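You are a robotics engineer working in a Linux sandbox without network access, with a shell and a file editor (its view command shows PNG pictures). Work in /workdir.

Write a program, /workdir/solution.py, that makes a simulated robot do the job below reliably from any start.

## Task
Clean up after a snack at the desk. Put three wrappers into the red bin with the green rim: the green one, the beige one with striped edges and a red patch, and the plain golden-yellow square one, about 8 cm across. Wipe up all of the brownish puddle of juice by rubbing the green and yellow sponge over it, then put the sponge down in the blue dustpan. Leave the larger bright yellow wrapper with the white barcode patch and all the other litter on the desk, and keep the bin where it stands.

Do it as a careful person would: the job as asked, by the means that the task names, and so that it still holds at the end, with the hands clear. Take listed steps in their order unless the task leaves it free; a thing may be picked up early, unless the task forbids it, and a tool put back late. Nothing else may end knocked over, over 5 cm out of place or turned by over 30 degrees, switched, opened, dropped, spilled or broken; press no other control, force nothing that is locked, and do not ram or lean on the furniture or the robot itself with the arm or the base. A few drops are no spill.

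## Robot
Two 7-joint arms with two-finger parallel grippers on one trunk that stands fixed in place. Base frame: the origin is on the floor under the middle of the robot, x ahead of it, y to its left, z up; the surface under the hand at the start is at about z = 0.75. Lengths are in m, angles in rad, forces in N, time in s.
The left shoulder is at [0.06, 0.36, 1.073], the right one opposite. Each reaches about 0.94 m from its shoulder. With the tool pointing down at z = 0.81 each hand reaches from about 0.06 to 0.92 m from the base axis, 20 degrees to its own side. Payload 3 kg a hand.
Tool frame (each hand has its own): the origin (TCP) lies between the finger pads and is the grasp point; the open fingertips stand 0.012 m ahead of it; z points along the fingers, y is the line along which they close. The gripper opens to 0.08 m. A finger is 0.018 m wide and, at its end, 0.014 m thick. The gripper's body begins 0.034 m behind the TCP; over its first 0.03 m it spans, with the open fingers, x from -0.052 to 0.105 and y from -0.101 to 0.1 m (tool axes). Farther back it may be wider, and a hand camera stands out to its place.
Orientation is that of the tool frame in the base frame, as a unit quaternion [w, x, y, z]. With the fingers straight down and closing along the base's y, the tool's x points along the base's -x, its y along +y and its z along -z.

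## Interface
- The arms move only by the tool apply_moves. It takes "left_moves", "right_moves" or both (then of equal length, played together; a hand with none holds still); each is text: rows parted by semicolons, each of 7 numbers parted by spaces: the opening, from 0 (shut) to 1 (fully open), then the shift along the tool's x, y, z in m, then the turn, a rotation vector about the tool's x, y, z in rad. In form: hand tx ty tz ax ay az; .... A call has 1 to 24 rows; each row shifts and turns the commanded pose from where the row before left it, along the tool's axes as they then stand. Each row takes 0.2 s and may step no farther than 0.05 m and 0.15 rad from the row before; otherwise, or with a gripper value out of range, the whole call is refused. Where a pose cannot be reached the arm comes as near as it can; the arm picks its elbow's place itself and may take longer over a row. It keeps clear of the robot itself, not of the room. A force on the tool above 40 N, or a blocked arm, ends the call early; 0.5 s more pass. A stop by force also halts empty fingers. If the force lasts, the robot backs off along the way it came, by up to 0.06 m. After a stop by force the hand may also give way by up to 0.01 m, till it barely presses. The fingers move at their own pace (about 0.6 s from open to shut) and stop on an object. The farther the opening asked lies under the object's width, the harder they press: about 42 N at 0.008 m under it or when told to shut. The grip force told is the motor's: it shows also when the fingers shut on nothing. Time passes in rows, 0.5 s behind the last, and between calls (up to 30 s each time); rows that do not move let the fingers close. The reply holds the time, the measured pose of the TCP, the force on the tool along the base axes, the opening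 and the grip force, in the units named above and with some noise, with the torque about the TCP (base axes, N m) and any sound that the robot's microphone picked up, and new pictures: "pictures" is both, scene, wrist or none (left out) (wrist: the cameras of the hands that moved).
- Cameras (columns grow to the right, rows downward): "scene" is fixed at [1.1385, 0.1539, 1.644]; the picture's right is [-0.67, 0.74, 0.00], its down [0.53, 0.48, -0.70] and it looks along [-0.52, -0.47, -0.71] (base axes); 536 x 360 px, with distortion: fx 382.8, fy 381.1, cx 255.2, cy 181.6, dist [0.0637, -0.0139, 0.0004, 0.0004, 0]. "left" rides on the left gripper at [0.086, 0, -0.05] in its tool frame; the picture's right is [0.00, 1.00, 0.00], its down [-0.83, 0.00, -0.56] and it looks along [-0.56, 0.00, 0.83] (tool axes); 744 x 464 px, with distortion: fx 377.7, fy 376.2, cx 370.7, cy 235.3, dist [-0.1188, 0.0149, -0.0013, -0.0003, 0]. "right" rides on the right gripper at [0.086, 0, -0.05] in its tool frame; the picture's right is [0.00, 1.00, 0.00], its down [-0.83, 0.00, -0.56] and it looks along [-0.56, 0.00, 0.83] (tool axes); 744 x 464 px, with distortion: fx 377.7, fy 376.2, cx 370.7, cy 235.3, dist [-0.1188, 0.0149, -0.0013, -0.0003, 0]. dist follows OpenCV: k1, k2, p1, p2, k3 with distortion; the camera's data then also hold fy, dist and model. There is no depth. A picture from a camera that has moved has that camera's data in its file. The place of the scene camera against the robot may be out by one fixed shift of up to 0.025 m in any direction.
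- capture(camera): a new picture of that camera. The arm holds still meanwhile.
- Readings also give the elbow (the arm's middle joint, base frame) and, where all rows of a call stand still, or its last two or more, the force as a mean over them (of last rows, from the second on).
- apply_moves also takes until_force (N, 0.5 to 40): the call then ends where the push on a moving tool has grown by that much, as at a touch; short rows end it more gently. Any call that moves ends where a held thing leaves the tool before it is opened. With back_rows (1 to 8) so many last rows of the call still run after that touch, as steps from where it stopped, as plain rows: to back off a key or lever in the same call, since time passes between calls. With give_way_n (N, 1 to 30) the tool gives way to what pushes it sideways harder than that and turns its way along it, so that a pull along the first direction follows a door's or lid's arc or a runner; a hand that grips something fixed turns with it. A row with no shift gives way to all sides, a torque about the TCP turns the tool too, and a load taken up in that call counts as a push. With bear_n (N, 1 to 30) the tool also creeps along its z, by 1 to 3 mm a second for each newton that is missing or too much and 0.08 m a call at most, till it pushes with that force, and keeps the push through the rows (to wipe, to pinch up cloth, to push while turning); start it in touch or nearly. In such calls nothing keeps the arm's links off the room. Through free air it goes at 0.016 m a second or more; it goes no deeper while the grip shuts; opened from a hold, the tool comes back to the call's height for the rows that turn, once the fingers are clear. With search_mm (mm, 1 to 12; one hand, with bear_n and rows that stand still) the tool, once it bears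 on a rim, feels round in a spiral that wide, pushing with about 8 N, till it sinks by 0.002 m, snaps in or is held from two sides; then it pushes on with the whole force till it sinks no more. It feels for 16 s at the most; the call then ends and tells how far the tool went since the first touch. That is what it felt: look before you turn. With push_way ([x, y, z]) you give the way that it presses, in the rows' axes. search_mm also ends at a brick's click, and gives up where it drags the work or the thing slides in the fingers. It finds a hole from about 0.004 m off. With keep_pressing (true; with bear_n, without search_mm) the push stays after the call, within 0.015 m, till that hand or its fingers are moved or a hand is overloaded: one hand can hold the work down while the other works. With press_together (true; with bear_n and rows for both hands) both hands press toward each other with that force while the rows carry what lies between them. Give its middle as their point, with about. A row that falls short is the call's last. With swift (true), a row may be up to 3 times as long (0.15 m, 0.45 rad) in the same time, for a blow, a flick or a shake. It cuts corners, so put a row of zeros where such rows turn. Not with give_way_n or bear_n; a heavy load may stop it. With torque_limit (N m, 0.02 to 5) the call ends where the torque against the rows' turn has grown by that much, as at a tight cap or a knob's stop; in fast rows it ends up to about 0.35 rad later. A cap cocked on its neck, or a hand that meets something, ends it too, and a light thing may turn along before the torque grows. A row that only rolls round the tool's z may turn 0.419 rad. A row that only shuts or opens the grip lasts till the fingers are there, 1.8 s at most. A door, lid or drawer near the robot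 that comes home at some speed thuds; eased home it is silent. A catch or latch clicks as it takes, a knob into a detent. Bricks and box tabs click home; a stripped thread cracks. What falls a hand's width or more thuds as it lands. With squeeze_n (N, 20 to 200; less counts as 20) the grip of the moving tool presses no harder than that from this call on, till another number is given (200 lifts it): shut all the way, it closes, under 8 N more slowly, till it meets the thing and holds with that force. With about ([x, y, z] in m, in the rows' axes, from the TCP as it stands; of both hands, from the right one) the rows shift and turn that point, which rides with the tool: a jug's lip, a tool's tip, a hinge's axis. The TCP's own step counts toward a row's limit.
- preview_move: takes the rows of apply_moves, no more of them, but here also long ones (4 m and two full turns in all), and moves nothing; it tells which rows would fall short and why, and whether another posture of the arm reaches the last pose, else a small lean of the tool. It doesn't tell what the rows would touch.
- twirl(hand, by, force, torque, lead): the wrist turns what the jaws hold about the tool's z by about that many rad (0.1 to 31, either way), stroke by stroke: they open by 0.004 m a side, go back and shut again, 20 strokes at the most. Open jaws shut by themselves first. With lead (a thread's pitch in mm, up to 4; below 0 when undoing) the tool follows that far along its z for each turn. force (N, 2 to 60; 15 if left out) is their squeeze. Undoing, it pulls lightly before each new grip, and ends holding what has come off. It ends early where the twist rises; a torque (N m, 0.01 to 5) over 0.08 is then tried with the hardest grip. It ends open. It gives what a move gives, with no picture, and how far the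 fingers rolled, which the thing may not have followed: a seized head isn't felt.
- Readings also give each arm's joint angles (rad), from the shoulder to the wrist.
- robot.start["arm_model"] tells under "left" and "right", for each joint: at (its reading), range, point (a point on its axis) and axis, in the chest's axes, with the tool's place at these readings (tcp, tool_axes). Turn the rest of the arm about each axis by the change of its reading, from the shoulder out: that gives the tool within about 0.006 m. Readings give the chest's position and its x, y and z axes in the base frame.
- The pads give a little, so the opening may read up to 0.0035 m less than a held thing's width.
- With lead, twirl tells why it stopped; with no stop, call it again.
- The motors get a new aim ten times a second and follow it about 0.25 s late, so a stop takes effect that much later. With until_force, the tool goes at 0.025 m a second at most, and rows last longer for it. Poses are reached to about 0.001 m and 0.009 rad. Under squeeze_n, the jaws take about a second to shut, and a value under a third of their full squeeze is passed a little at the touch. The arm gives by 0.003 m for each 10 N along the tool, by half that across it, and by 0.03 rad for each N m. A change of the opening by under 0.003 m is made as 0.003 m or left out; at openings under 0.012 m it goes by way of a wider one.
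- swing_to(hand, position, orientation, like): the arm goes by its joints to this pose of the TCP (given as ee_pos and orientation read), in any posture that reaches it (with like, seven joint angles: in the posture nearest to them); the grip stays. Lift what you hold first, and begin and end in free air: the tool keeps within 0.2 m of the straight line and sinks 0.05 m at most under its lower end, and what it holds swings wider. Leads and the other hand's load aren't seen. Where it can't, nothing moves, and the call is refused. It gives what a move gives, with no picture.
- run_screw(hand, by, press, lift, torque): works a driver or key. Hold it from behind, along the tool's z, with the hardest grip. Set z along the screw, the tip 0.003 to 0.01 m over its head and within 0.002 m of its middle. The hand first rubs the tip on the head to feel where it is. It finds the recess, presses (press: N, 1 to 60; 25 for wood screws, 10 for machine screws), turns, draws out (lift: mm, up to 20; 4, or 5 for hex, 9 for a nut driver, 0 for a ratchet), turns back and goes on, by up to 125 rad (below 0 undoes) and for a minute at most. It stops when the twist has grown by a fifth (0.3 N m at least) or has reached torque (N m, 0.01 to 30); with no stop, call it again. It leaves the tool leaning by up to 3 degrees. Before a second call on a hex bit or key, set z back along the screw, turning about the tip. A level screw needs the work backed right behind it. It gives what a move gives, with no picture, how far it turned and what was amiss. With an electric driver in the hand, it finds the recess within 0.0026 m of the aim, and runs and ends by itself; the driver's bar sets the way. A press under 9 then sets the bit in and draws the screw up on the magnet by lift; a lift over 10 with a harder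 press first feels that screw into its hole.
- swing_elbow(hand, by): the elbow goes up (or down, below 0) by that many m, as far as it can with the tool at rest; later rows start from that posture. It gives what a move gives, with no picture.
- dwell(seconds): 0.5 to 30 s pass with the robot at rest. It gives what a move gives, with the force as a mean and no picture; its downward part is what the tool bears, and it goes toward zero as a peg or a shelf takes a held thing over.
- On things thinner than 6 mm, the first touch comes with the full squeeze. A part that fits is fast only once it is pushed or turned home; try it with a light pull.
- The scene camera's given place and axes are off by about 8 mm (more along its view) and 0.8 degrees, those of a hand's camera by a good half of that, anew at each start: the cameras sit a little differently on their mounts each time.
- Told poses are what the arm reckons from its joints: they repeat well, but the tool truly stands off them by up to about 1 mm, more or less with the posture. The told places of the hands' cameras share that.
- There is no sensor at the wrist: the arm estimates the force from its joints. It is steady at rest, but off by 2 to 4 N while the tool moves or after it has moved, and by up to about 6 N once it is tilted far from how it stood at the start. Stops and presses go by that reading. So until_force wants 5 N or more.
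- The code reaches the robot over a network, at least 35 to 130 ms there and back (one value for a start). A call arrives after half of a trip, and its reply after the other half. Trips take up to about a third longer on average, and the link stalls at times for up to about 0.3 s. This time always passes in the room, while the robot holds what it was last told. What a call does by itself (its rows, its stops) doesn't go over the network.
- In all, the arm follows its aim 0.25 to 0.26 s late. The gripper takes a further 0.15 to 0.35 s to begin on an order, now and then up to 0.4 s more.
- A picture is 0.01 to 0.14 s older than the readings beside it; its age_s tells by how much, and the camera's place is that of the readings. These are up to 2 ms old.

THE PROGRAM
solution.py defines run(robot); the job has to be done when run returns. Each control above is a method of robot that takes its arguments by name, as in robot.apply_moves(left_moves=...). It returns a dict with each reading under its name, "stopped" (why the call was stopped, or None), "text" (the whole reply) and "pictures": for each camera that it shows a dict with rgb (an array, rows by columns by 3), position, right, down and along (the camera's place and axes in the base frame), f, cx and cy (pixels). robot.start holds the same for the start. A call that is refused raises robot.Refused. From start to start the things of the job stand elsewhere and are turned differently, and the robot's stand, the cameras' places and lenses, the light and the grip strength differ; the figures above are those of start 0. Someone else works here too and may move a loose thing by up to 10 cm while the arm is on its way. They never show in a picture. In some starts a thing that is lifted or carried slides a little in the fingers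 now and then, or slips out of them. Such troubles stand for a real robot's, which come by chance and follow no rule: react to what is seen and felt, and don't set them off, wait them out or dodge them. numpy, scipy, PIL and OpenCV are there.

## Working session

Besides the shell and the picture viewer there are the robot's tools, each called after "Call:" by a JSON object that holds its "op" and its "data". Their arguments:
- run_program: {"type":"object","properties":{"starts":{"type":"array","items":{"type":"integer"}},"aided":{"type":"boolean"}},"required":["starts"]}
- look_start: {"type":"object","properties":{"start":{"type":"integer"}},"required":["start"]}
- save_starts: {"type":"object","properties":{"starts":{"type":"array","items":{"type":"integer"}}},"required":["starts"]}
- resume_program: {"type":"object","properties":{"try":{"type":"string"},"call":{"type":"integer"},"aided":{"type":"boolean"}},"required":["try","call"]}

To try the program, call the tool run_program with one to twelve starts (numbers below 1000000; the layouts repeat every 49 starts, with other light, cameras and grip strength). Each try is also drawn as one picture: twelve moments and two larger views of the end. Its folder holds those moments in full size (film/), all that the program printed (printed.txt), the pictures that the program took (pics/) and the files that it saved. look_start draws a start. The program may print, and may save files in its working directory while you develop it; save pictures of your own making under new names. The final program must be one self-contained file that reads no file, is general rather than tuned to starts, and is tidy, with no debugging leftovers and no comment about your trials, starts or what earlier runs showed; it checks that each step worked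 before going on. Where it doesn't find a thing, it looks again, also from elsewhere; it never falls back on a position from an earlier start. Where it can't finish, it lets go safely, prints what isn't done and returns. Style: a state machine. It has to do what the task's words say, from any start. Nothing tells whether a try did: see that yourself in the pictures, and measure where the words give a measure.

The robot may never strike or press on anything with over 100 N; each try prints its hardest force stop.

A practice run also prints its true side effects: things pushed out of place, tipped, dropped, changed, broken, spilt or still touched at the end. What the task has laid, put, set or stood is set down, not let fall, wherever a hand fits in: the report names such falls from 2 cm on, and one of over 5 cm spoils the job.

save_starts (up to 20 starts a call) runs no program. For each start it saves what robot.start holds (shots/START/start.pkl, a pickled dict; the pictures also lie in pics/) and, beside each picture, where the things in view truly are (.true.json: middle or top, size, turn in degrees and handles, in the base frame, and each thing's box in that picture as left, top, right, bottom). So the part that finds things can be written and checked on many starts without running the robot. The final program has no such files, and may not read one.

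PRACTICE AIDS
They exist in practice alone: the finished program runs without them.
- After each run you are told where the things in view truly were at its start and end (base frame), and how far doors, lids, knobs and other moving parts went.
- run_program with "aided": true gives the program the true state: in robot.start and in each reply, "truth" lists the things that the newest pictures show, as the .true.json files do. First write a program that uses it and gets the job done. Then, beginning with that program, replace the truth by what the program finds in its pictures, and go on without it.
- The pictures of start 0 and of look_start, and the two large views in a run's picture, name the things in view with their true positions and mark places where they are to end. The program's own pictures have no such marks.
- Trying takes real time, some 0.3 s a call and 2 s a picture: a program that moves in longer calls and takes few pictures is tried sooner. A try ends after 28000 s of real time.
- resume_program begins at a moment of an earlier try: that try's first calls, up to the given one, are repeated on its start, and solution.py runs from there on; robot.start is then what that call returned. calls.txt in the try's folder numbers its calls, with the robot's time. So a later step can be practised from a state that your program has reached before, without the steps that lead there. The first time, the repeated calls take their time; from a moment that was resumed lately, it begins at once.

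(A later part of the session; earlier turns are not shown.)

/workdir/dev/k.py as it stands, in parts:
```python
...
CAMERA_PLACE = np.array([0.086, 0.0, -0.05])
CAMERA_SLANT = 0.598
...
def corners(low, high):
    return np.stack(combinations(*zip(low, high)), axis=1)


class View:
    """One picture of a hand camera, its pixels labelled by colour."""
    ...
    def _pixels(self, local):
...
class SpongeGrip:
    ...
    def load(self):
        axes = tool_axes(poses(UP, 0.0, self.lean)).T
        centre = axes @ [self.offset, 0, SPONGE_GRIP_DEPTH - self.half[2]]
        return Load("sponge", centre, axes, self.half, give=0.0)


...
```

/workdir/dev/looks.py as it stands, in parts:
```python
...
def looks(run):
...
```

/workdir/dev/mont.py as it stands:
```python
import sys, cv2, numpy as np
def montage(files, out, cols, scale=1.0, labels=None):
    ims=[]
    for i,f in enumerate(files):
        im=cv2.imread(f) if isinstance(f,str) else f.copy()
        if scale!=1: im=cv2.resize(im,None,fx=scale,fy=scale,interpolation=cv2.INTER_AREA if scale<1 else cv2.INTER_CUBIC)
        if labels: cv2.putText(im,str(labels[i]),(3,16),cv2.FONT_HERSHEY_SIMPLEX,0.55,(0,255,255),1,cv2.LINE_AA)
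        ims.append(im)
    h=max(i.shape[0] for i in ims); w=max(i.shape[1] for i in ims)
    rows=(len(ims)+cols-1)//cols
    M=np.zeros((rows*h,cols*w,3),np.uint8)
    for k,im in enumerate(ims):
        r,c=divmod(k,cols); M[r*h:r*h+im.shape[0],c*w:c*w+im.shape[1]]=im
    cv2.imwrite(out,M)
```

View /workdir/view/w.png

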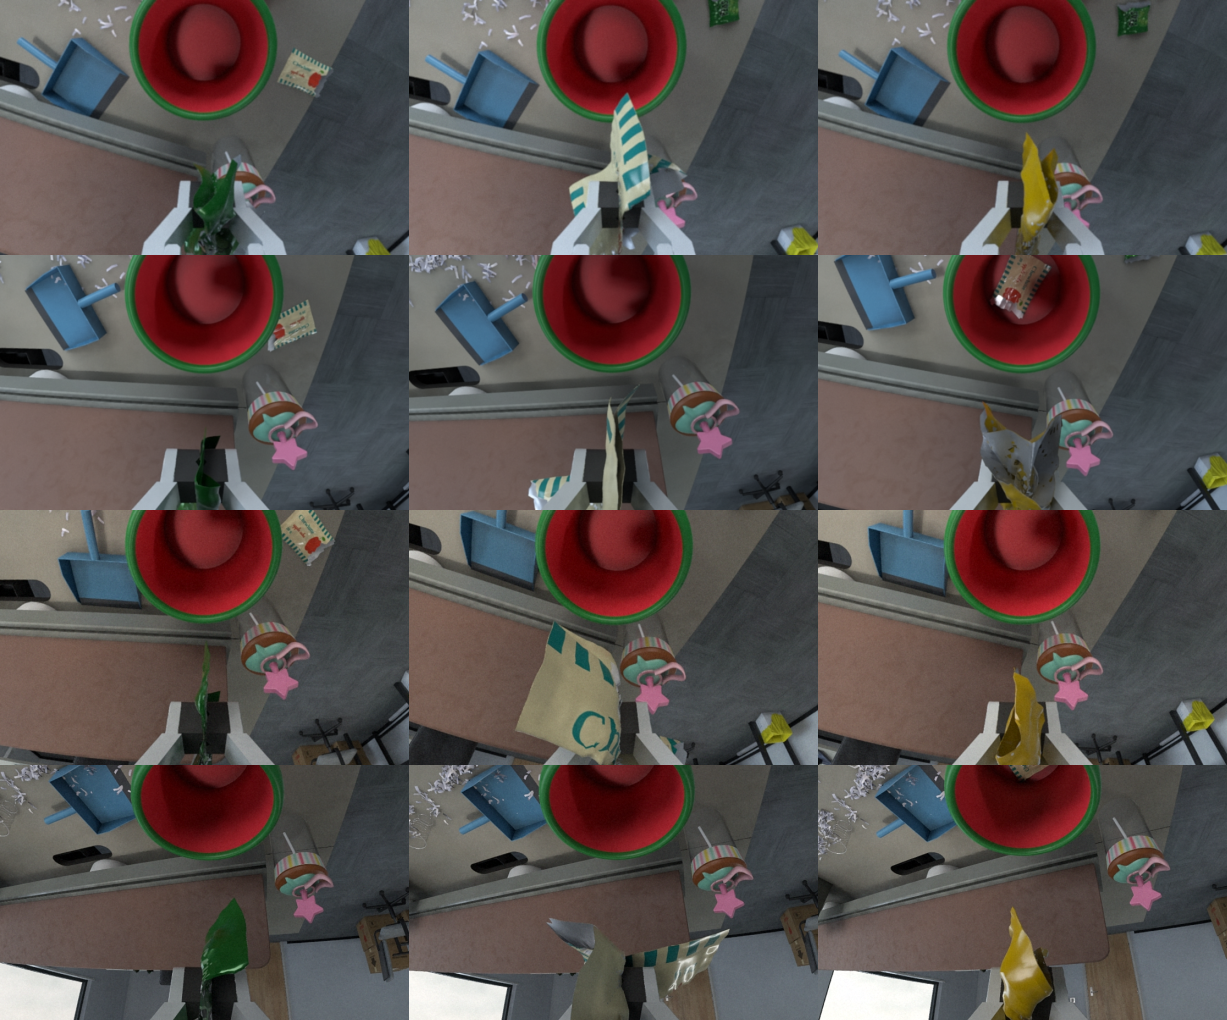

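```bash
cd /workdir; c() { sed -n "$2p" runs/019_start$1/log.txt | sed -E 's/ q \[[^]]*\]//' | cut -c1-190; echo; }; c 1484 168,174; c 1497 22,27; c 1491 97,102; c 1479 380,418; c 1476 1,26
```

```text
   #96 t180.7 r n3 [0.333 -0.066 0.789 0.368 -0.008 -0.001] F [0 1 0] w0.0798 g0 clr 72/99/99  
   #97 t183.3 r n15 [0.333 -0.065 0.762 0.368 -0.008 -0.001] F [-1 -0 1] w0.0798 g0 clr 46/99/99 {'until_force': 5} stopped in row 10: touch
      TRUTH toffee wrapper [0.333 -0.065 0.757] -> [0.332 -0.064 0.765]
   #98 t185.6 r n2 [0.333 -0.065 0.762 0.368 -0.002 -0.000] F [-2 -0 3] w0.0221 g0 clr 46/99/99 {'bear_n': 4, 'squeeze_n': 20} stopped in row 1: passed its limit at 40 N 
      TRUTH toffee wrapper [0.332 -0.064 0.765] -> [0.332 -0.062 0.768]
   #99 t186.5 r n2 [0.333 -0.065 0.762 0.366 0.000 0.000] F [-2 -1 7] w0.0018 g32 clr 46/99/99 {'bear_n': 4, 'squeeze_n': 20} 
   #100 t188.0 r n2 [0.333 -0.065 0.785 0.366 0.000 0.000] F [-1 0 -1] w0.0016 g19 clr 69/99/99  

   #11 t19.6 r n15 [0.452 -0.011 0.763 0.588 0.001 -0.002] F [-0 2 2] w0.0800 g0 clr 29/99/99 {'until_force': 5} stopped in row 11: touch
      TRUTH pea snack wrapper [0.463 -0.010 0.754] -> [0.466 -0.011 0.770]
   #12 t21.2 r n2 [0.452 -0.012 0.762 0.587 0.003 0.003] F [-2 0 2] w0.0464 g0 clr 28/99/99 {'bear_n': 4, 'squeeze_n': 20} stopped in row 1: passed its limit at 40 N 
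      TRUTH pea snack wrapper [0.466 -0.011 0.770] -> [0.463 -0.009 0.773]
   #13 t22.2 r n2 [0.452 -0.012 0.762 0.588 0.002 0.001] F [-2 0 4] w0.0216 g0 clr 28/99/99 {'bear_n': 4, 'squeeze_n': 20} 
      TRUTH pea snack wrapper [0.463 -0.009 0.773] -> [0.460 -0.005 0.779]

   #52 t102.6 r n3 [0.516 -0.047 0.789 1.079 0.003 0.014] F [-0 -0 0] w0.0801 g0 clr 67/99/99  
   #53 t105.0 r n15 [0.517 -0.047 0.765 1.079 0.009 0.017] F [1 0 0] w0.0801 g0 clr 48/99/99 {'until_force': 5} stopped in row 9: touch
      TRUTH pea snack wrapper [0.522 -0.042 0.755] -> [0.525 -0.037 0.765]
   #54 t108.5 r n2 [0.517 -0.047 0.765 1.078 0.007 0.016] F [-0 0 0] w0.0019 g32 clr 48/99/99 {'bear_n': 4, 'squeeze_n': 20} stopped in row 1: passed its limit at 40 N 
   #55 t110.0 r n2 [0.517 -0.046 0.765 1.078 0.008 0.019] F [-1 0 6] w0.0015 g18 clr 48/99/99 {'bear_n': 4, 'squeeze_n': 20} 
   #56 t111.0 r n2 [0.517 -0.047 0.786 1.078 0.007 0.016] F [-0 2 -1] w0.0015 g18 clr 66/99/99  

  LOOK #207 right eye [0.42 -0.24 1.08] | sponge[0.611 -0.212] e9, large[0.516 -0.395] e4 part, beige[0.479 -0.114] e22 part, puddle[0.452 -0.239]
  plan_sponge_grip r cost 5.7 [0.619 -0.195 0.776 1.649 0.105 -0.443] {'lean': -0.45, 'offset': -0.014, 'roll': -0.07} 0.4s
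  plan_sponge_grip l cost 6.6 [0.618 -0.199 0.776 -1.460 0.167 -0.464] {'lean': 0.48, 'offset': 0.01, 'roll': 0.114} 0.4s
  plan_hover r cost 0.8 [0.585 -0.164 0.891 1.649 0.105 -0.443] {'x': -0.034, 'y': 0.03, 'z': 0.115} 0.3s
   #208 t426.0 r n17 [0.535 -0.164 0.890 1.648 0.096 -0.443] F [-2 -1 1] w0.0800 g0 clr 62/99/99  
   #209 t427.1 r n2 [0.585 -0.164 0.891 1.649 0.112 -0.444] F [-0 -0 -0] w0.0800 g0 clr 27/99/99  
  LOOK #210 right eye [0.58 -0.22 0.97] | sponge[0.616 -0.204] e6, puddle[0.463 -0.231]
  plan_sponge_grip r cost 4.5 [0.617 -0.198 0.776 1.630 0.092 -0.469] {'lean': -0.474, 'offset': -0.006, 'roll': -0.064} 0.4s
   #211 t429.7 r n6 [0.618 -0.199 0.801 1.631 0.094 -0.469] F [-0 -1 -1] w0.0800 g0 clr 2/73/74  
      TRUTH sponge [0.610 -0.203 0.766] -> [0.609 -0.202 0.769]
   #212 t431.5 r n7 [0.617 -0.197 0.782 1.632 0.086 -0.469] F [-1 -0 2] w0.0800 g0 clr -9/69/70 {'until_force': 5} stopped in row 6: touch
      TRUTH sponge [0.609 -0.202 0.769] -> [0.609 -0.201 0.774]
   #213 t433.0 r n4 [0.617 -0.199 0.776 1.629 0.094 -0.466] F [-2 -1 4] w0.0800 g0 clr -8/68/68 {'until_force': 5} 
      TRUTH sponge [0.609 -0.201 0.774] -> [0.617 -0.199 0.778]
   #214 t435.2 r n2 [0.618 -0.199 0.776 1.633 0.093 -0.470] F [-2 -1 3] w0.0343 g6 clr -0/66/68 {'squeeze_n': 200} stopped in row 2: the held thing left the tool
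   #215 t436.2 r n2 [0.618 -0.199 0.775 1.633 0.093 -0.470] F [-2 -2 3] w0.0335 g7 clr -0/66/68 {'squeeze_n': 200} 
   #216 t437.6 r n2 [0.618 -0.200 0.800 1.633 0.095 -0.469] F [-1 -2 -2] w0.0352 g4 clr 6/72/73  stopped in row 2: the held thing left the tool
WIPE puddle t438
  plan_wipe r cost 0.6 [0.464 -0.225 0.776 1.406 -0.078 -0.467] {} 0.4s
   #217 t440.1 r n8 [0.464 -0.225 0.801 1.408 -0.077 -0.471] F [1 0 -1] w0.0325 g5 clr 66/99/99  
   #218 t442.5 r n9 [0.465 -0.224 0.776 1.403 -0.078 -0.465] F [-1 -1 9] w0.0325 g5 clr 41/99/99 {'until_force': 12} 
   #219 t447.9 r n24 [0.468 -0.207 0.772 1.402 -0.074 -0.469] F [2 -2 4] w0.0318 g2 clr 38/99/99  
   #220 t453.3 r n24 [0.466 -0.208 0.773 1.409 -0.085 -0.464] F [-3 -2 5] w0.0320 g2 clr 39/99/99  
   #221 t458.7 r n24 [0.469 -0.207 0.774 1.408 -0.074 -0.468] F [1 -1 5] w0.0318 g2 clr 40/99/99  
   #222 t464.1 r n24 [0.466 -0.207 0.773 1.408 -0.080 -0.470] F [-4 -3 6] w0.0320 g2 clr 39/99/99  
   #223 t465.0 r n2 [0.466 -0.207 0.797 1.408 -0.077 -0.471] F [0 -1 -1] w0.0318 g2 clr 62/99/99  
CHECK_PUDDLE puddle t465
  plan_look r cost 0.1 [0.526 -0.201 0.871 0.436 -0.209 -0.092] {'ahead': -0.228, 'aside': 0.005, 'further': 0.994} 0.3s
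   #224 t468.1 r n11 [0.526 -0.202 0.871 0.436 -0.209 -0.094] F [-1 -1 -1] w0.0318 g2 clr 54/99/99  
  LOOK #225 right eye [0.46 -0.23 0.94] | 
!! TROUBLE check_puddle Trouble('some juice is left')
  DEBUG (22, 2, 1004)
RECOVER puddle t468
   #226 t469.5 r n2 [0.526 -0.202 0.886 0.434 -0.210 -0.091] F [1 1 -2] w0.0318 g2 clr 57/99/99  
WIPE puddle t470
  plan_wipe r cost 0.4 [0.427 -0.221 0.776 0.434 -0.430 -0.199] {} 0.3s
   #227 t471.3 r n4 [0.427 -0.220 0.801 0.431 -0.428 -0.195] F [1 -0 0] w0.0318 g1 clr 66/99/99  
!! TROUBLE wipe Trouble('the sponge slipped out')
RECOVER puddle t471

START None t0
  LOOK #0 right eye [0.45 -0.16 1.23] | rail[1.141 -0.159], dustpan[0.946 -0.209] e13, sponge[0.723 0.127] e3, green[0.751 0.292] e10, large[0.666 -0.086], golden[0.624 0.321] e8, beige[0.89
  LOOK #0 left eye [0.48 0.40 1.30] | tumbler[1.169 0.226] part, sponge[0.724 0.126] e2, green[0.754 0.298] e4, large[0.669 -0.082], golden[0.626 0.326] e10, beige[0.925 0.265] e17, puddle[0
   #1 t2.7 l n6 [0.379 0.432 1.200 -0.000 0.004 0.000] F [-1 -2 1] w0.0800 g0 clr 99/99/99  
SURVEY None t3
  plan_look r cost 0.1 [0.456 -0.145 1.111 0.378 -0.462 -0.192] {'ahead': -0.5, 'aside': -0.008, 'further': 0.996} 0.3s
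   #2 t4.9 r n7 [0.456 -0.145 1.111 0.380 -0.461 -0.191] F [1 -1 2] w0.0800 g0 clr 99/99/99  
  LOOK #3 right eye [0.41 -0.16 1.20] | large[0.661 -0.088] e10, puddle[0.600 0.049] part
  plan_look r cost 0.3 [0.676 -0.041 1.097 0.389 -0.232 -0.065] {'ahead': -0.24, 'aside': 0.028, 'further': 0.987} 0.3s
   #4 t7.4 r n7 [0.676 -0.041 1.098 0.387 -0.234 -0.068] F [1 -0 1] w0.0800 g0 clr 99/99/99  
  LOOK #5 right eye [0.61 -0.07 1.17] | sponge[0.722 0.128] e5, large[0.667 -0.081] e12, golden[0.624 0.322] e8, beige[0.922 0.236] e17 part, puddle[0.601 0.071]
  plan_look r cost 0.2 [0.705 -0.537 1.101 -0.140 -0.345 0.029] {'ahead': -0.345, 'aside': -0.02, 'further': 0.98} 0.3s
   #6 t12.5 r n15 [0.706 -0.536 1.099 -0.140 -0.342 0.032] F [1 0 -0] w0.0800 g0 clr 99/99/99  
  LOOK #7 right eye [0.64 -0.53 1.18] | 
  plan_look r cost 0.7 [0.587 0.156 1.090 0.563 -0.098 0.007] {'ahead': -0.079, 'aside': 0.058, 'further': 1.017} 0.3s
   #8 t17.8 r n21 [0.587 0.155 1.091 0.562 -0.097 0.003] F [-1 -1 -1] w0.0800 g0 clr 99/99/99  
  LOOK #9 right eye [0.52 0.11 1.15] | sponge[0.720 0.130] e7, green[0.750 0.295] e9, large[0.666 -0.076] e17, golden[0.623 0.323] e9, beige[0.906 0.261] e14, puddle[0.599 0.076]
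  plan_look r cost 0.1 [0.408 -0.499 1.115 -0.264 -0.485 0.122] {'ahead': -0.5, 'aside': -0.009, 'further': 1.004} 0.2s
   #10 t23.1 r n20 [0.409 -0.499 1.113 -0.263 -0.485 0.127] F [-1 -2 -0] w0.0800 g0 clr 99/99/99  
  LOOK #11 right eye [0.36 -0.48 1.20] | large[0.662 -0.091] e8 part
  plan_look r cost 0.2 [0.355 0.156 1.113 0.956 -0.291 -0.407] {'ahead': -0.5, 'aside': 0.003, 'further': 1.0} 0.2s
   #12 t28.7 r n19 [0.354 0.154 1.111 0.960 -0.292 -0.412] F [0 -1 0] w0.0800 g0 clr 99/99/99  
  LOOK #13 right eye [0.33 0.11 1.20] | large[0.656 -0.082] e18, puddle[0.588 0.068] part
!! TROUBLE survey Trouble('the bin is nowhere to be seen')
RECOVER None t29
   #14 t30.7 r n2 [0.354 0.154 1.111 0.960 -0.292 -0.412] F [0 -1 0] w0.0800 g0 clr 99/99/99  
```

```bash
cd /workdir; cat > /tmp/m.py <<'E'
import sys; sys.path.insert(0,'/workdir/dev')
from mont import montage; from looks import looks
f=[]
L=looks('runs/019_start1479'); c=[l for l in L if l['n']>383 and l['n']<445]
for l in c: print(l['n'],l['state'],l['line'][:150])
f+=[l['file'] for l in c][:3]
L=looks('runs/019_start1512'); c=[l for l in L if 40<l['n']<78]
for l in c: print(l['n'],l['state'],l['line'][:170])
f+=[l['file'] for l in c][1:4]
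L=looks('runs/019_start1498'); c=[l for l in L if 320<l['n']<375]
for l in c: print(l['n'],l['state'],l['line'][:170])
f+=[l['file'] for l in c][:3]
montage(f,'/workdir/view/w.png',3,0.55,None)
E
python3 /tmp/m.py; sed -n 326,336p runs/019_start1498/log.txt | cut -c1-200
```

```text
386 TAKE_SPONGE puddle t410   LOOK #210 right eye [0.58 -0.22 0.97] | sponge[0.616 -0.204] e6, puddle[0.463 -0.231]
409 CHECK_PUDDLE puddle t465   LOOK #225 right eye [0.46 -0.23 0.94] | 
425 SURVEY puddle t474   LOOK #231 right eye [0.61 -0.11 1.33] | bin[0.777 -0.255] e6, tumbler[1.030 -0.094] e10, dustpan[0.839 -0.592] e10, rail[1.002 -0.279]
429 TAKE_SPONGE puddle t478   LOOK #233 right eye [0.72 -0.53 1.12] | dustpan[0.836 -0.587] e10
432 TAKE_SPONGE puddle t478   LOOK #235 right eye [0.40 -0.21 1.11] | sponge[0.416 -0.239] e6, beige[0.477 -0.109] e17
436 TAKE_SPONGE puddle t478   LOOK #237 right eye [0.34 -0.27 0.97] | sponge[0.420 -0.239] e7, large[0.519 -0.394] e1, golden[0.630 -0.061] e11, beige[0.480 -0.105] e13 part
47 SURVEY green wrapper t49   LOOK #25 right eye [0.60 -0.13 1.34] | bin[0.754 -0.278] e7, tumbler[0.984 -0.081] e7, beige[0.798 0.024] e17
51 PINCH_WRAPPER green wrapper t53   LOOK #27 right eye [0.39 -0.10 1.10] | sponge[0.566 -0.144] e1, green[0.421 -0.099] e9, large[0.465 -0.391] e5 part, golden[0.339 -0.025] e5, puddle[0.398 -0.232]
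55 PINCH_WRAPPER green wrapper t53   LOOK #29 right eye [0.34 -0.09 0.93] | sponge[0.565 -0.145] e2, puddle[0.395 -0.231]
58 PINCH_WRAPPER green wrapper t53   LOOK #31 right eye [0.38 -0.10 1.11] | sponge[0.566 -0.145] e2, green[0.421 -0.099] e9, large[0.465 -0.392] e5 part, golden[0.339 -0.026] e4, puddle[0.398 -0.232]
62 PINCH_WRAPPER green wrapper t53   LOOK #33 right eye [0.34 -0.09 0.93] | sponge[0.566 -0.145] e2, puddle[0.395 -0.231]
65 PINCH_WRAPPER green wrapper t53   LOOK #35 right eye [0.39 -0.10 1.11] | sponge[0.565 -0.144] e2, green[0.420 -0.099] e9, large[0.464 -0.392] e6 part, golden[0.339 -0.026] e4, puddle[0.398 -0.232]
69 PINCH_WRAPPER green wrapper t53   LOOK #37 right eye [0.33 -0.09 0.92] | sponge[0.565 -0.145] e2, puddle[0.395 -0.231]
72 PINCH_WRAPPER green wrapper t53   LOOK #39 right eye [0.39 -0.10 1.11] | sponge[0.566 -0.144] e2, green[0.421 -0.099] e9, large[0.464 -0.391] e6 part, golden[0.339 -0.026] e5, puddle[0.398 -0.232]
76 PINCH_WRAPPER green wrapper t53   LOOK #41 right eye [0.33 -0.09 0.92] | sponge[0.565 -0.145] e2, puddle[0.395 -0.231]
328 DISCARD_WRAPPER golden wrapper t339   LOOK #173 right eye [0.70 -0.23 1.24] | 
340 SURVEY golden wrapper t349   LOOK #178 right eye [0.60 -0.22 1.34] | bin[0.779 -0.235] e6, tumbler[0.978 -0.083] e1, dustpan[0.911 -0.466] e6 part
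344 PINCH_WRAPPER golden wrapper t350   LOOK #180 right eye [0.71 -0.23 1.11] | bin[0.781 -0.233] e4 part
347 PINCH_WRAPPER golden wrapper t350   LOOK #182 right eye [0.74 -0.24 1.11] | bin[0.783 -0.232] e3 part, large[0.469 -0.381] e12 part
350 PINCH_WRAPPER golden wrapper t350   LOOK #184 right eye [0.41 -0.17 1.20] | sponge[0.565 -0.175] e4, green[0.604 -0.067] e8, large[0.464 -0.389] e7, beige[0.593 -0.032] e9, puddle[0.397 -0.232]
353 PINCH_WRAPPER golden wrapper t350   LOOK #186 right eye [0.60 -0.06 1.17] | bin[0.779 -0.236] e7 part, sponge[0.564 -0.176] e6 part, green[0.600 -0.070] e13, beige[0.593 -0.035] e10
356 PINCH_WRAPPER golden wrapper t350   LOOK #188 right eye [0.64 -0.53 1.18] | dustpan[0.912 -0.468] e5 part, sponge[0.564 -0.171] e6
359 PINCH_WRAPPER golden wrapper t350   LOOK #190 right eye [0.52 0.11 1.15] | beige[0.611 -0.020] e12 part
362 PINCH_WRAPPER golden wrapper t350   LOOK #192 right eye [0.36 -0.49 1.19] | sponge[0.566 -0.170] e5, large[0.462 -0.387] e10, puddle[0.397 -0.231]
365 PINCH_WRAPPER golden wrapper t350   LOOK #194 right eye [0.33 0.11 1.20] | sponge[0.568 -0.178] e4, green[0.607 -0.072] e12, beige[0.594 -0.039] e13, puddle[0.403 -0.224] part
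369 CHECK_BIN golden wrapper t383   LOOK #196 right eye [0.66 -0.26 1.21] | bin[0.781 -0.236] e4, dustpan[0.914 -0.470] e4 part, sponge[0.564 -0.176] e5, green[0.601 -0.070] e13, beige[0.589 -0.033] e13
374 TAKE_SPONGE puddle t388   LOOK #198 right eye [0.72 -0.45 1.10] | dustpan[0.913 -0.469] e4
   #171 t341.7 r n8 [0.605 -0.137 0.987 -0.257 0.006 -0.001] F [0 0 -0] w0.0004 g30 clr 86/99/99 q [0.3 0.2 0.1 2.0 -0.0 0.9 0.7]  
   #172 t344.3 r n9 [0.785 -0.261 1.188 -0.397 0.061 0.078] F [2 -0 0] w0.0004 g30 clr 99/99/99 q [0.1 0.6 0.0 0.9 0.0 1.6 0.5]  
  LOOK #173 right eye [0.70 -0.23 1.24] | 
  plan_look r cost 0.3 [0.783 -0.247 1.189 0.029 0.071 0.052] {'ahead': 0.072, 'aside': 0.05, 'further': 0.98} 0.3s
   #174 t346.3 r n4 [0.783 -0.247 1.188 0.028 0.067 0.051] F [-0 -0 1] w0.0000 g28 clr 99/99/99 q [0.1 0.6 0.1 0.9 -0.0 1.6 0.1]  
!! TROUBLE discard_wrapper Trouble('the golden wrapper slipped out')
RECOVER golden wrapper t346
      TRUTH toffee wrapper [0.786 -0.248 1.204] -> [0.854 -0.220 0.796]
   #175 t347.9 r n2 [0.783 -0.247 1.188 0.026 0.067 0.051] F [-0 -0 1] w0.0798 g0 clr 99/99/99 q [0.1 0.6 0.1 0.9 -0.0 1.6 0.1]  
      TRUTH toffee wrapper [0.854 -0.220 0.796] -> [0.854 -0.211 0.796]
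   #176 t348.7 r n1 [0.783 -0.247 1.203 0.026 0.067 0.051] F [2 -1 -0] w0.0798 g0 clr 99/99/99 q [0.1 0.7 0.1 0.8 -0.0 1.6 0.1]  
```

View /workdir/view/w.png

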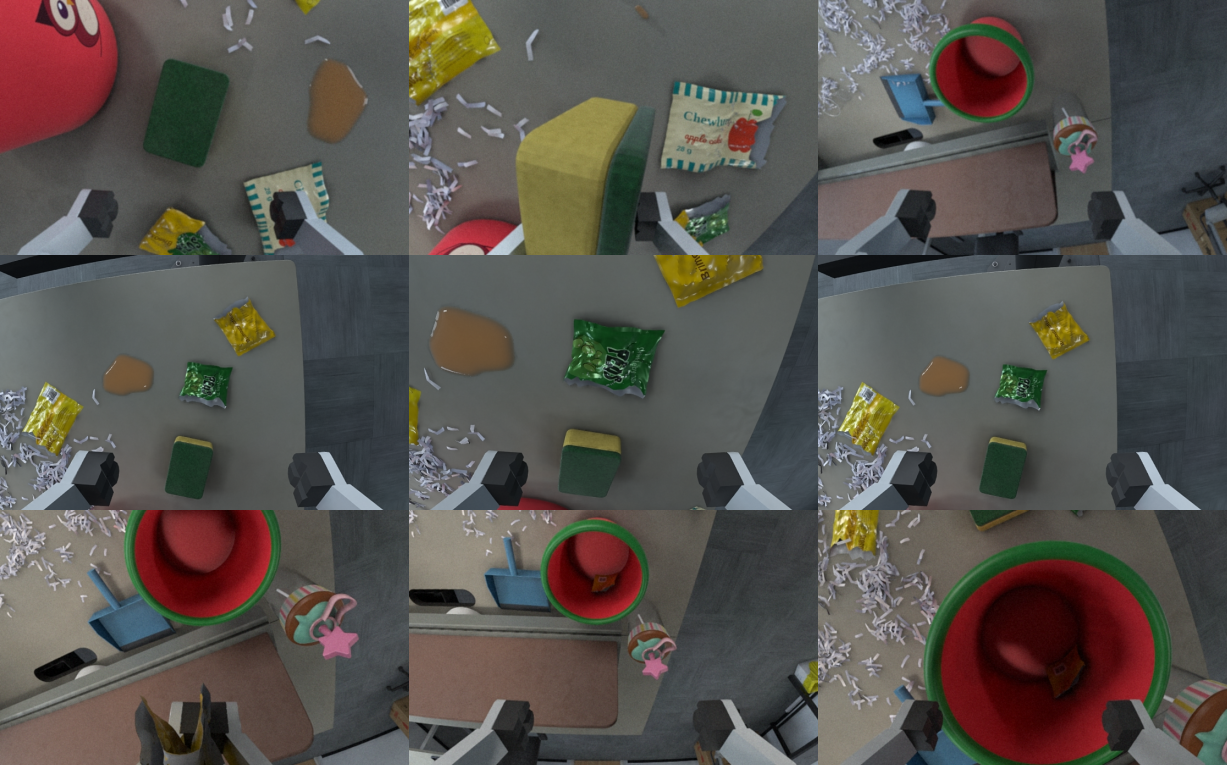

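```bash
cd /workdir; cat > /tmp/m.py <<'E'
import sys; sys.path.insert(0,'/workdir/dev')
from mont import montage; from cam import load
from k import *
ims=[]
sine, cosine = np.sin(CAMERA_SLANT), np.cos(CAMERA_SLANT)
to_camera = np.array([[0, 1, 0], [-cosine, 0, -sine], [-sine, 0, cosine]])
for s,side in ((0,'right'),(1,'left'),(2,'right'),(504,'right'),(7,'left'),(11,'right')):
    p=load(f'shots/{s}/pics/000_{side}.png'); v=View(p,0.08)
    im=cv2.cvtColor(p['rgb'],cv2.COLOR_RGB2BGR).copy()
    for sd in (-1,1):
        pts=corners([-0.009,sd*0.04,-0.008],[0.009,sd*0.054,0.012])
        for u in v._pixels((pts-CAMERA_PLACE)@to_camera.T): cv2.circle(im,tuple(np.int32(u)),1,(0,255,255),-1)
    ims.append(im[300:])
    print(s,side,p['cx'],p['cy'],p['f'])
cv2.imwrite('view/w.png',np.vstack([np.hstack(ims[i:i+2]) for i in (0,2,4)]))
E
python3 /tmp/m.py; grep -h -A1 "squeeze_n': 200" runs/019_*/log.txt | grep -oE "w0.0[0-9]+ g[0-9]+" | tr '\n' ' '
```

```text
0 right 370.7 235.3 377.7
1 left 370.7 235.3 377.7
2 right 370.7 235.3 377.7
504 right 370.7 235.3 377.7
7 left 370.7 235.3 377.7
11 right 370.7 235.3 377.7
w0.0337 g9 w0.0337 g8 w0.0339 g8 w0.0339 g8 w0.0344 g9 w0.0344 g8 w0.0343 g6 w0.0335 g7 w0.0352 g4 w0.0180 g8 w0.0180 g8 w0.0345 g9 w0.0527 g4 w0.0348 g9 w0.0345 g8 w0.0350 g9 w0.0348 g8 w0.0343 g8 w0.0340 g8 w0.0340 g8 w0.0336 g8 w0.0346 g9 w0.0342 g8 w0.0346 g8 w0.0471 g4 w0.0333 g9 w0.0347 g9 w0.0346 g8 
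```

View /workdir/view/w.png

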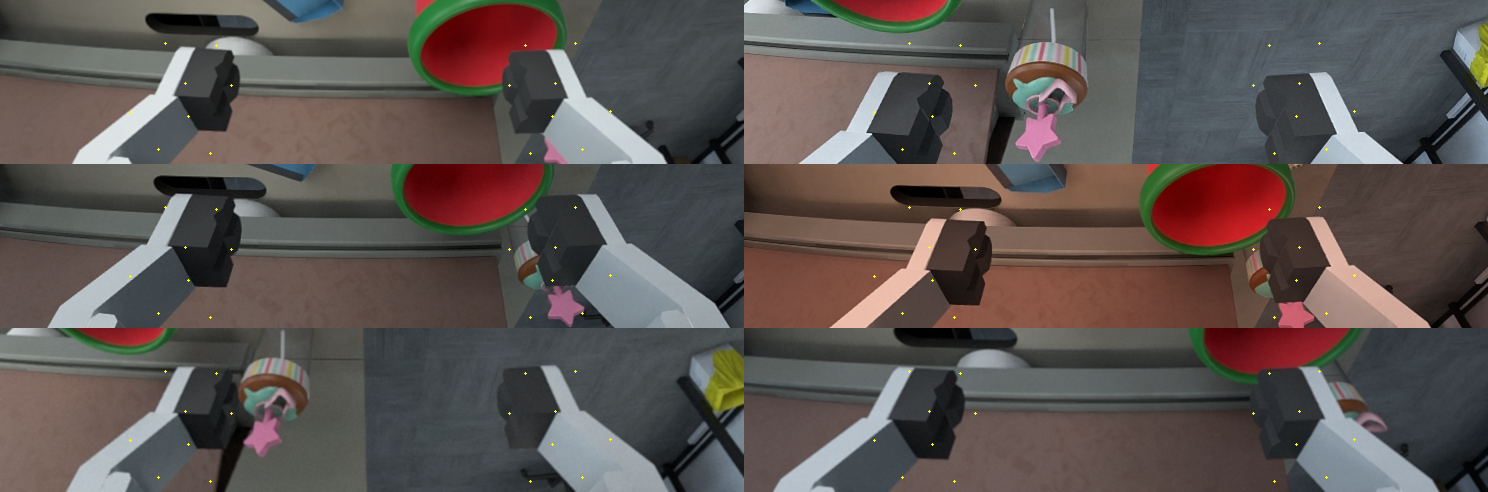

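```bash
cd /workdir; ls dev; wc -l dev/p*.py; cat dev/build.sh; cat dev/p1_base.py
```

```text
__pycache__
armmodel.py
brief.sh
build.sh
cam.py
e1.py
e2.py
e3.py
e4.py
e5.py
e6.py
evalsee.py
exp_wipe.py
k.py
layouts.py
lib0.py
looks.py
mont.py
offline.py
old1
p1_base.py
p2_see.py
p3_kin.py
p4_plan.py
p5_arm.py
p6_job.py
p9_dev.py
stats.py
stats2.py
wafer.pkl
  118 dev/p1_base.py
  461 dev/p2_see.py
  159 dev/p3_kin.py
  378 dev/p4_plan.py
  111 dev/p5_arm.py
  373 dev/p6_job.py
   82 dev/p9_dev.py
 1682 total
#!/bin/bash
cd /workdir
cat dev/p1_base.py dev/p2_see.py dev/p3_kin.py dev/p4_plan.py dev/p5_arm.py dev/p6_job.py > dev/k.py
if [ "$1" = dev ]; then cat dev/k.py dev/p9_dev.py > solution.py; elif [ "$1" = final ]; then cp dev/k.py solution.py; fi
python3 -m py_compile dev/k.py
"""Cleans up a desk: three wrappers into the bin, the juice wiped up, the sponge into the dustpan.

The hand cameras find the things by colour and shape. Each pose of the hand is chosen among
many for reach and for clearance from what stands about. A state machine runs the steps, checks
each one by touch and by sight, and repeats what did not work.
"""
from collections import Counter
from contextlib import suppress
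from dataclasses import dataclass, field
from enum import Enum, auto

import cv2
import numpy as np
from scipy import ndimage, optimize
from scipy.spatial import distance
from scipy.spatial.transform import Rotation

# Lengths are in m, angles in rad, forces in N.
DESK = 0.75
UP = np.array([0.0, 0.0, 1.0])
RANDOM = np.random.default_rng(0)

FINGERS_DOWN = np.diag([-1.0, 1.0, -1.0])
FULL_OPENING = 0.08
FINGERTIP = 0.012
WRIST_BEHIND_TCP = 0.207
WRIST_RANGE = 0.80
CAMERA_PLACE = np.array([0.086, 0.0, -0.05])
CAMERA_SLANT = 0.598

BIN_TOP = DESK + 0.202
BIN_MOUTH = 0.090
BIN_RIM = 0.112
SPONGE_HALF = np.array([0.046, 0.031, 0.016])
CAP_HEIGHT = DESK + 0.244
RAIL_TOP = DESK + 0.130

# The dustpan's own frame: the origin is the middle of its floor, x runs towards the handle.
PAN_HALF = np.array([0.069, 0.084])
PAN_FLOOR = 0.003
PAN_WALL = 0.055
PAN_LIP = 0.022
PAN_HANDLE = 0.106


# ---------------------------------------------------------------------------------- geometry

def heading(angle):
    """Level unit vectors at these angles from the base's x."""
    return np.stack([np.cos(angle), np.sin(angle), np.zeros_like(angle)], axis=-1)


def along(angle, ahead, aside=0.0):
    """Level vectors given by their parts along a bearing and to the left of it."""
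    return (heading(angle) * np.asarray(ahead)[..., None]
            + heading(angle + np.pi / 2) * np.asarray(aside)[..., None])


def bearing(vector):
    return np.arctan2(vector[..., 1], vector[..., 0])


def wrapped(angle, period=2 * np.pi):
    return (angle + period / 2) % period - period / 2


def turned(vector):
    return Rotation.from_rotvec(vector).as_matrix()


def at_height(point, z):
    return np.array([point[0], point[1], z])


def level_distance(a, b):
    return np.linalg.norm(np.asarray(a)[..., :2] - np.asarray(b)[..., :2], axis=-1)


def poses(position, yaw, ahead=0.0, aside=0.0):
    """Poses of the hand as x, y, z, yaw and a level vector for its lean.

    At zero lean the fingers point down and the camera faces `yaw`. The fingertips lean `ahead`
    along that bearing and `aside` to the left of it.
    """
    yaw = np.asarray(yaw, float)
    lean = along(yaw, ahead, aside)[..., :2]
    position = np.broadcast_to(position, yaw.shape + (3,))
    return np.concatenate([position, yaw[..., None], lean], axis=-1)


def tool_axes(pose):
    tilt = turned(np.stack([pose[..., 5], -pose[..., 4], 0 * pose[..., 3]], axis=-1))
    return tilt @ turned(UP * pose[..., 3:4]) @ FINGERS_DOWN


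def carrying(pose, point, place):
    """The poses shifted so that a point of the tool frame comes to lie at `place`."""
    offset = (tool_axes(pose) @ np.asarray(point)[..., None])[..., 0]
    return np.concatenate([place - offset, pose[..., 3:]], axis=-1)


def raised(pose, by):
    return pose + [0, 0, by, 0, 0, 0]


def combinations(*choices):
    return [grid.ravel() for grid in np.meshgrid(*choices, indexing="ij")]


def ring(centre, radius, z, spacing=0.015):
    angles = np.linspace(0, 2 * np.pi, int(2 * np.pi * radius / spacing) + 4, endpoint=False)
    return at_height(centre, z) + radius * heading(angles)


def line(start, end, spacing=0.008):
    return np.linspace(start, end, int(np.linalg.norm(np.subtract(end, start)) / spacing) + 2)
```

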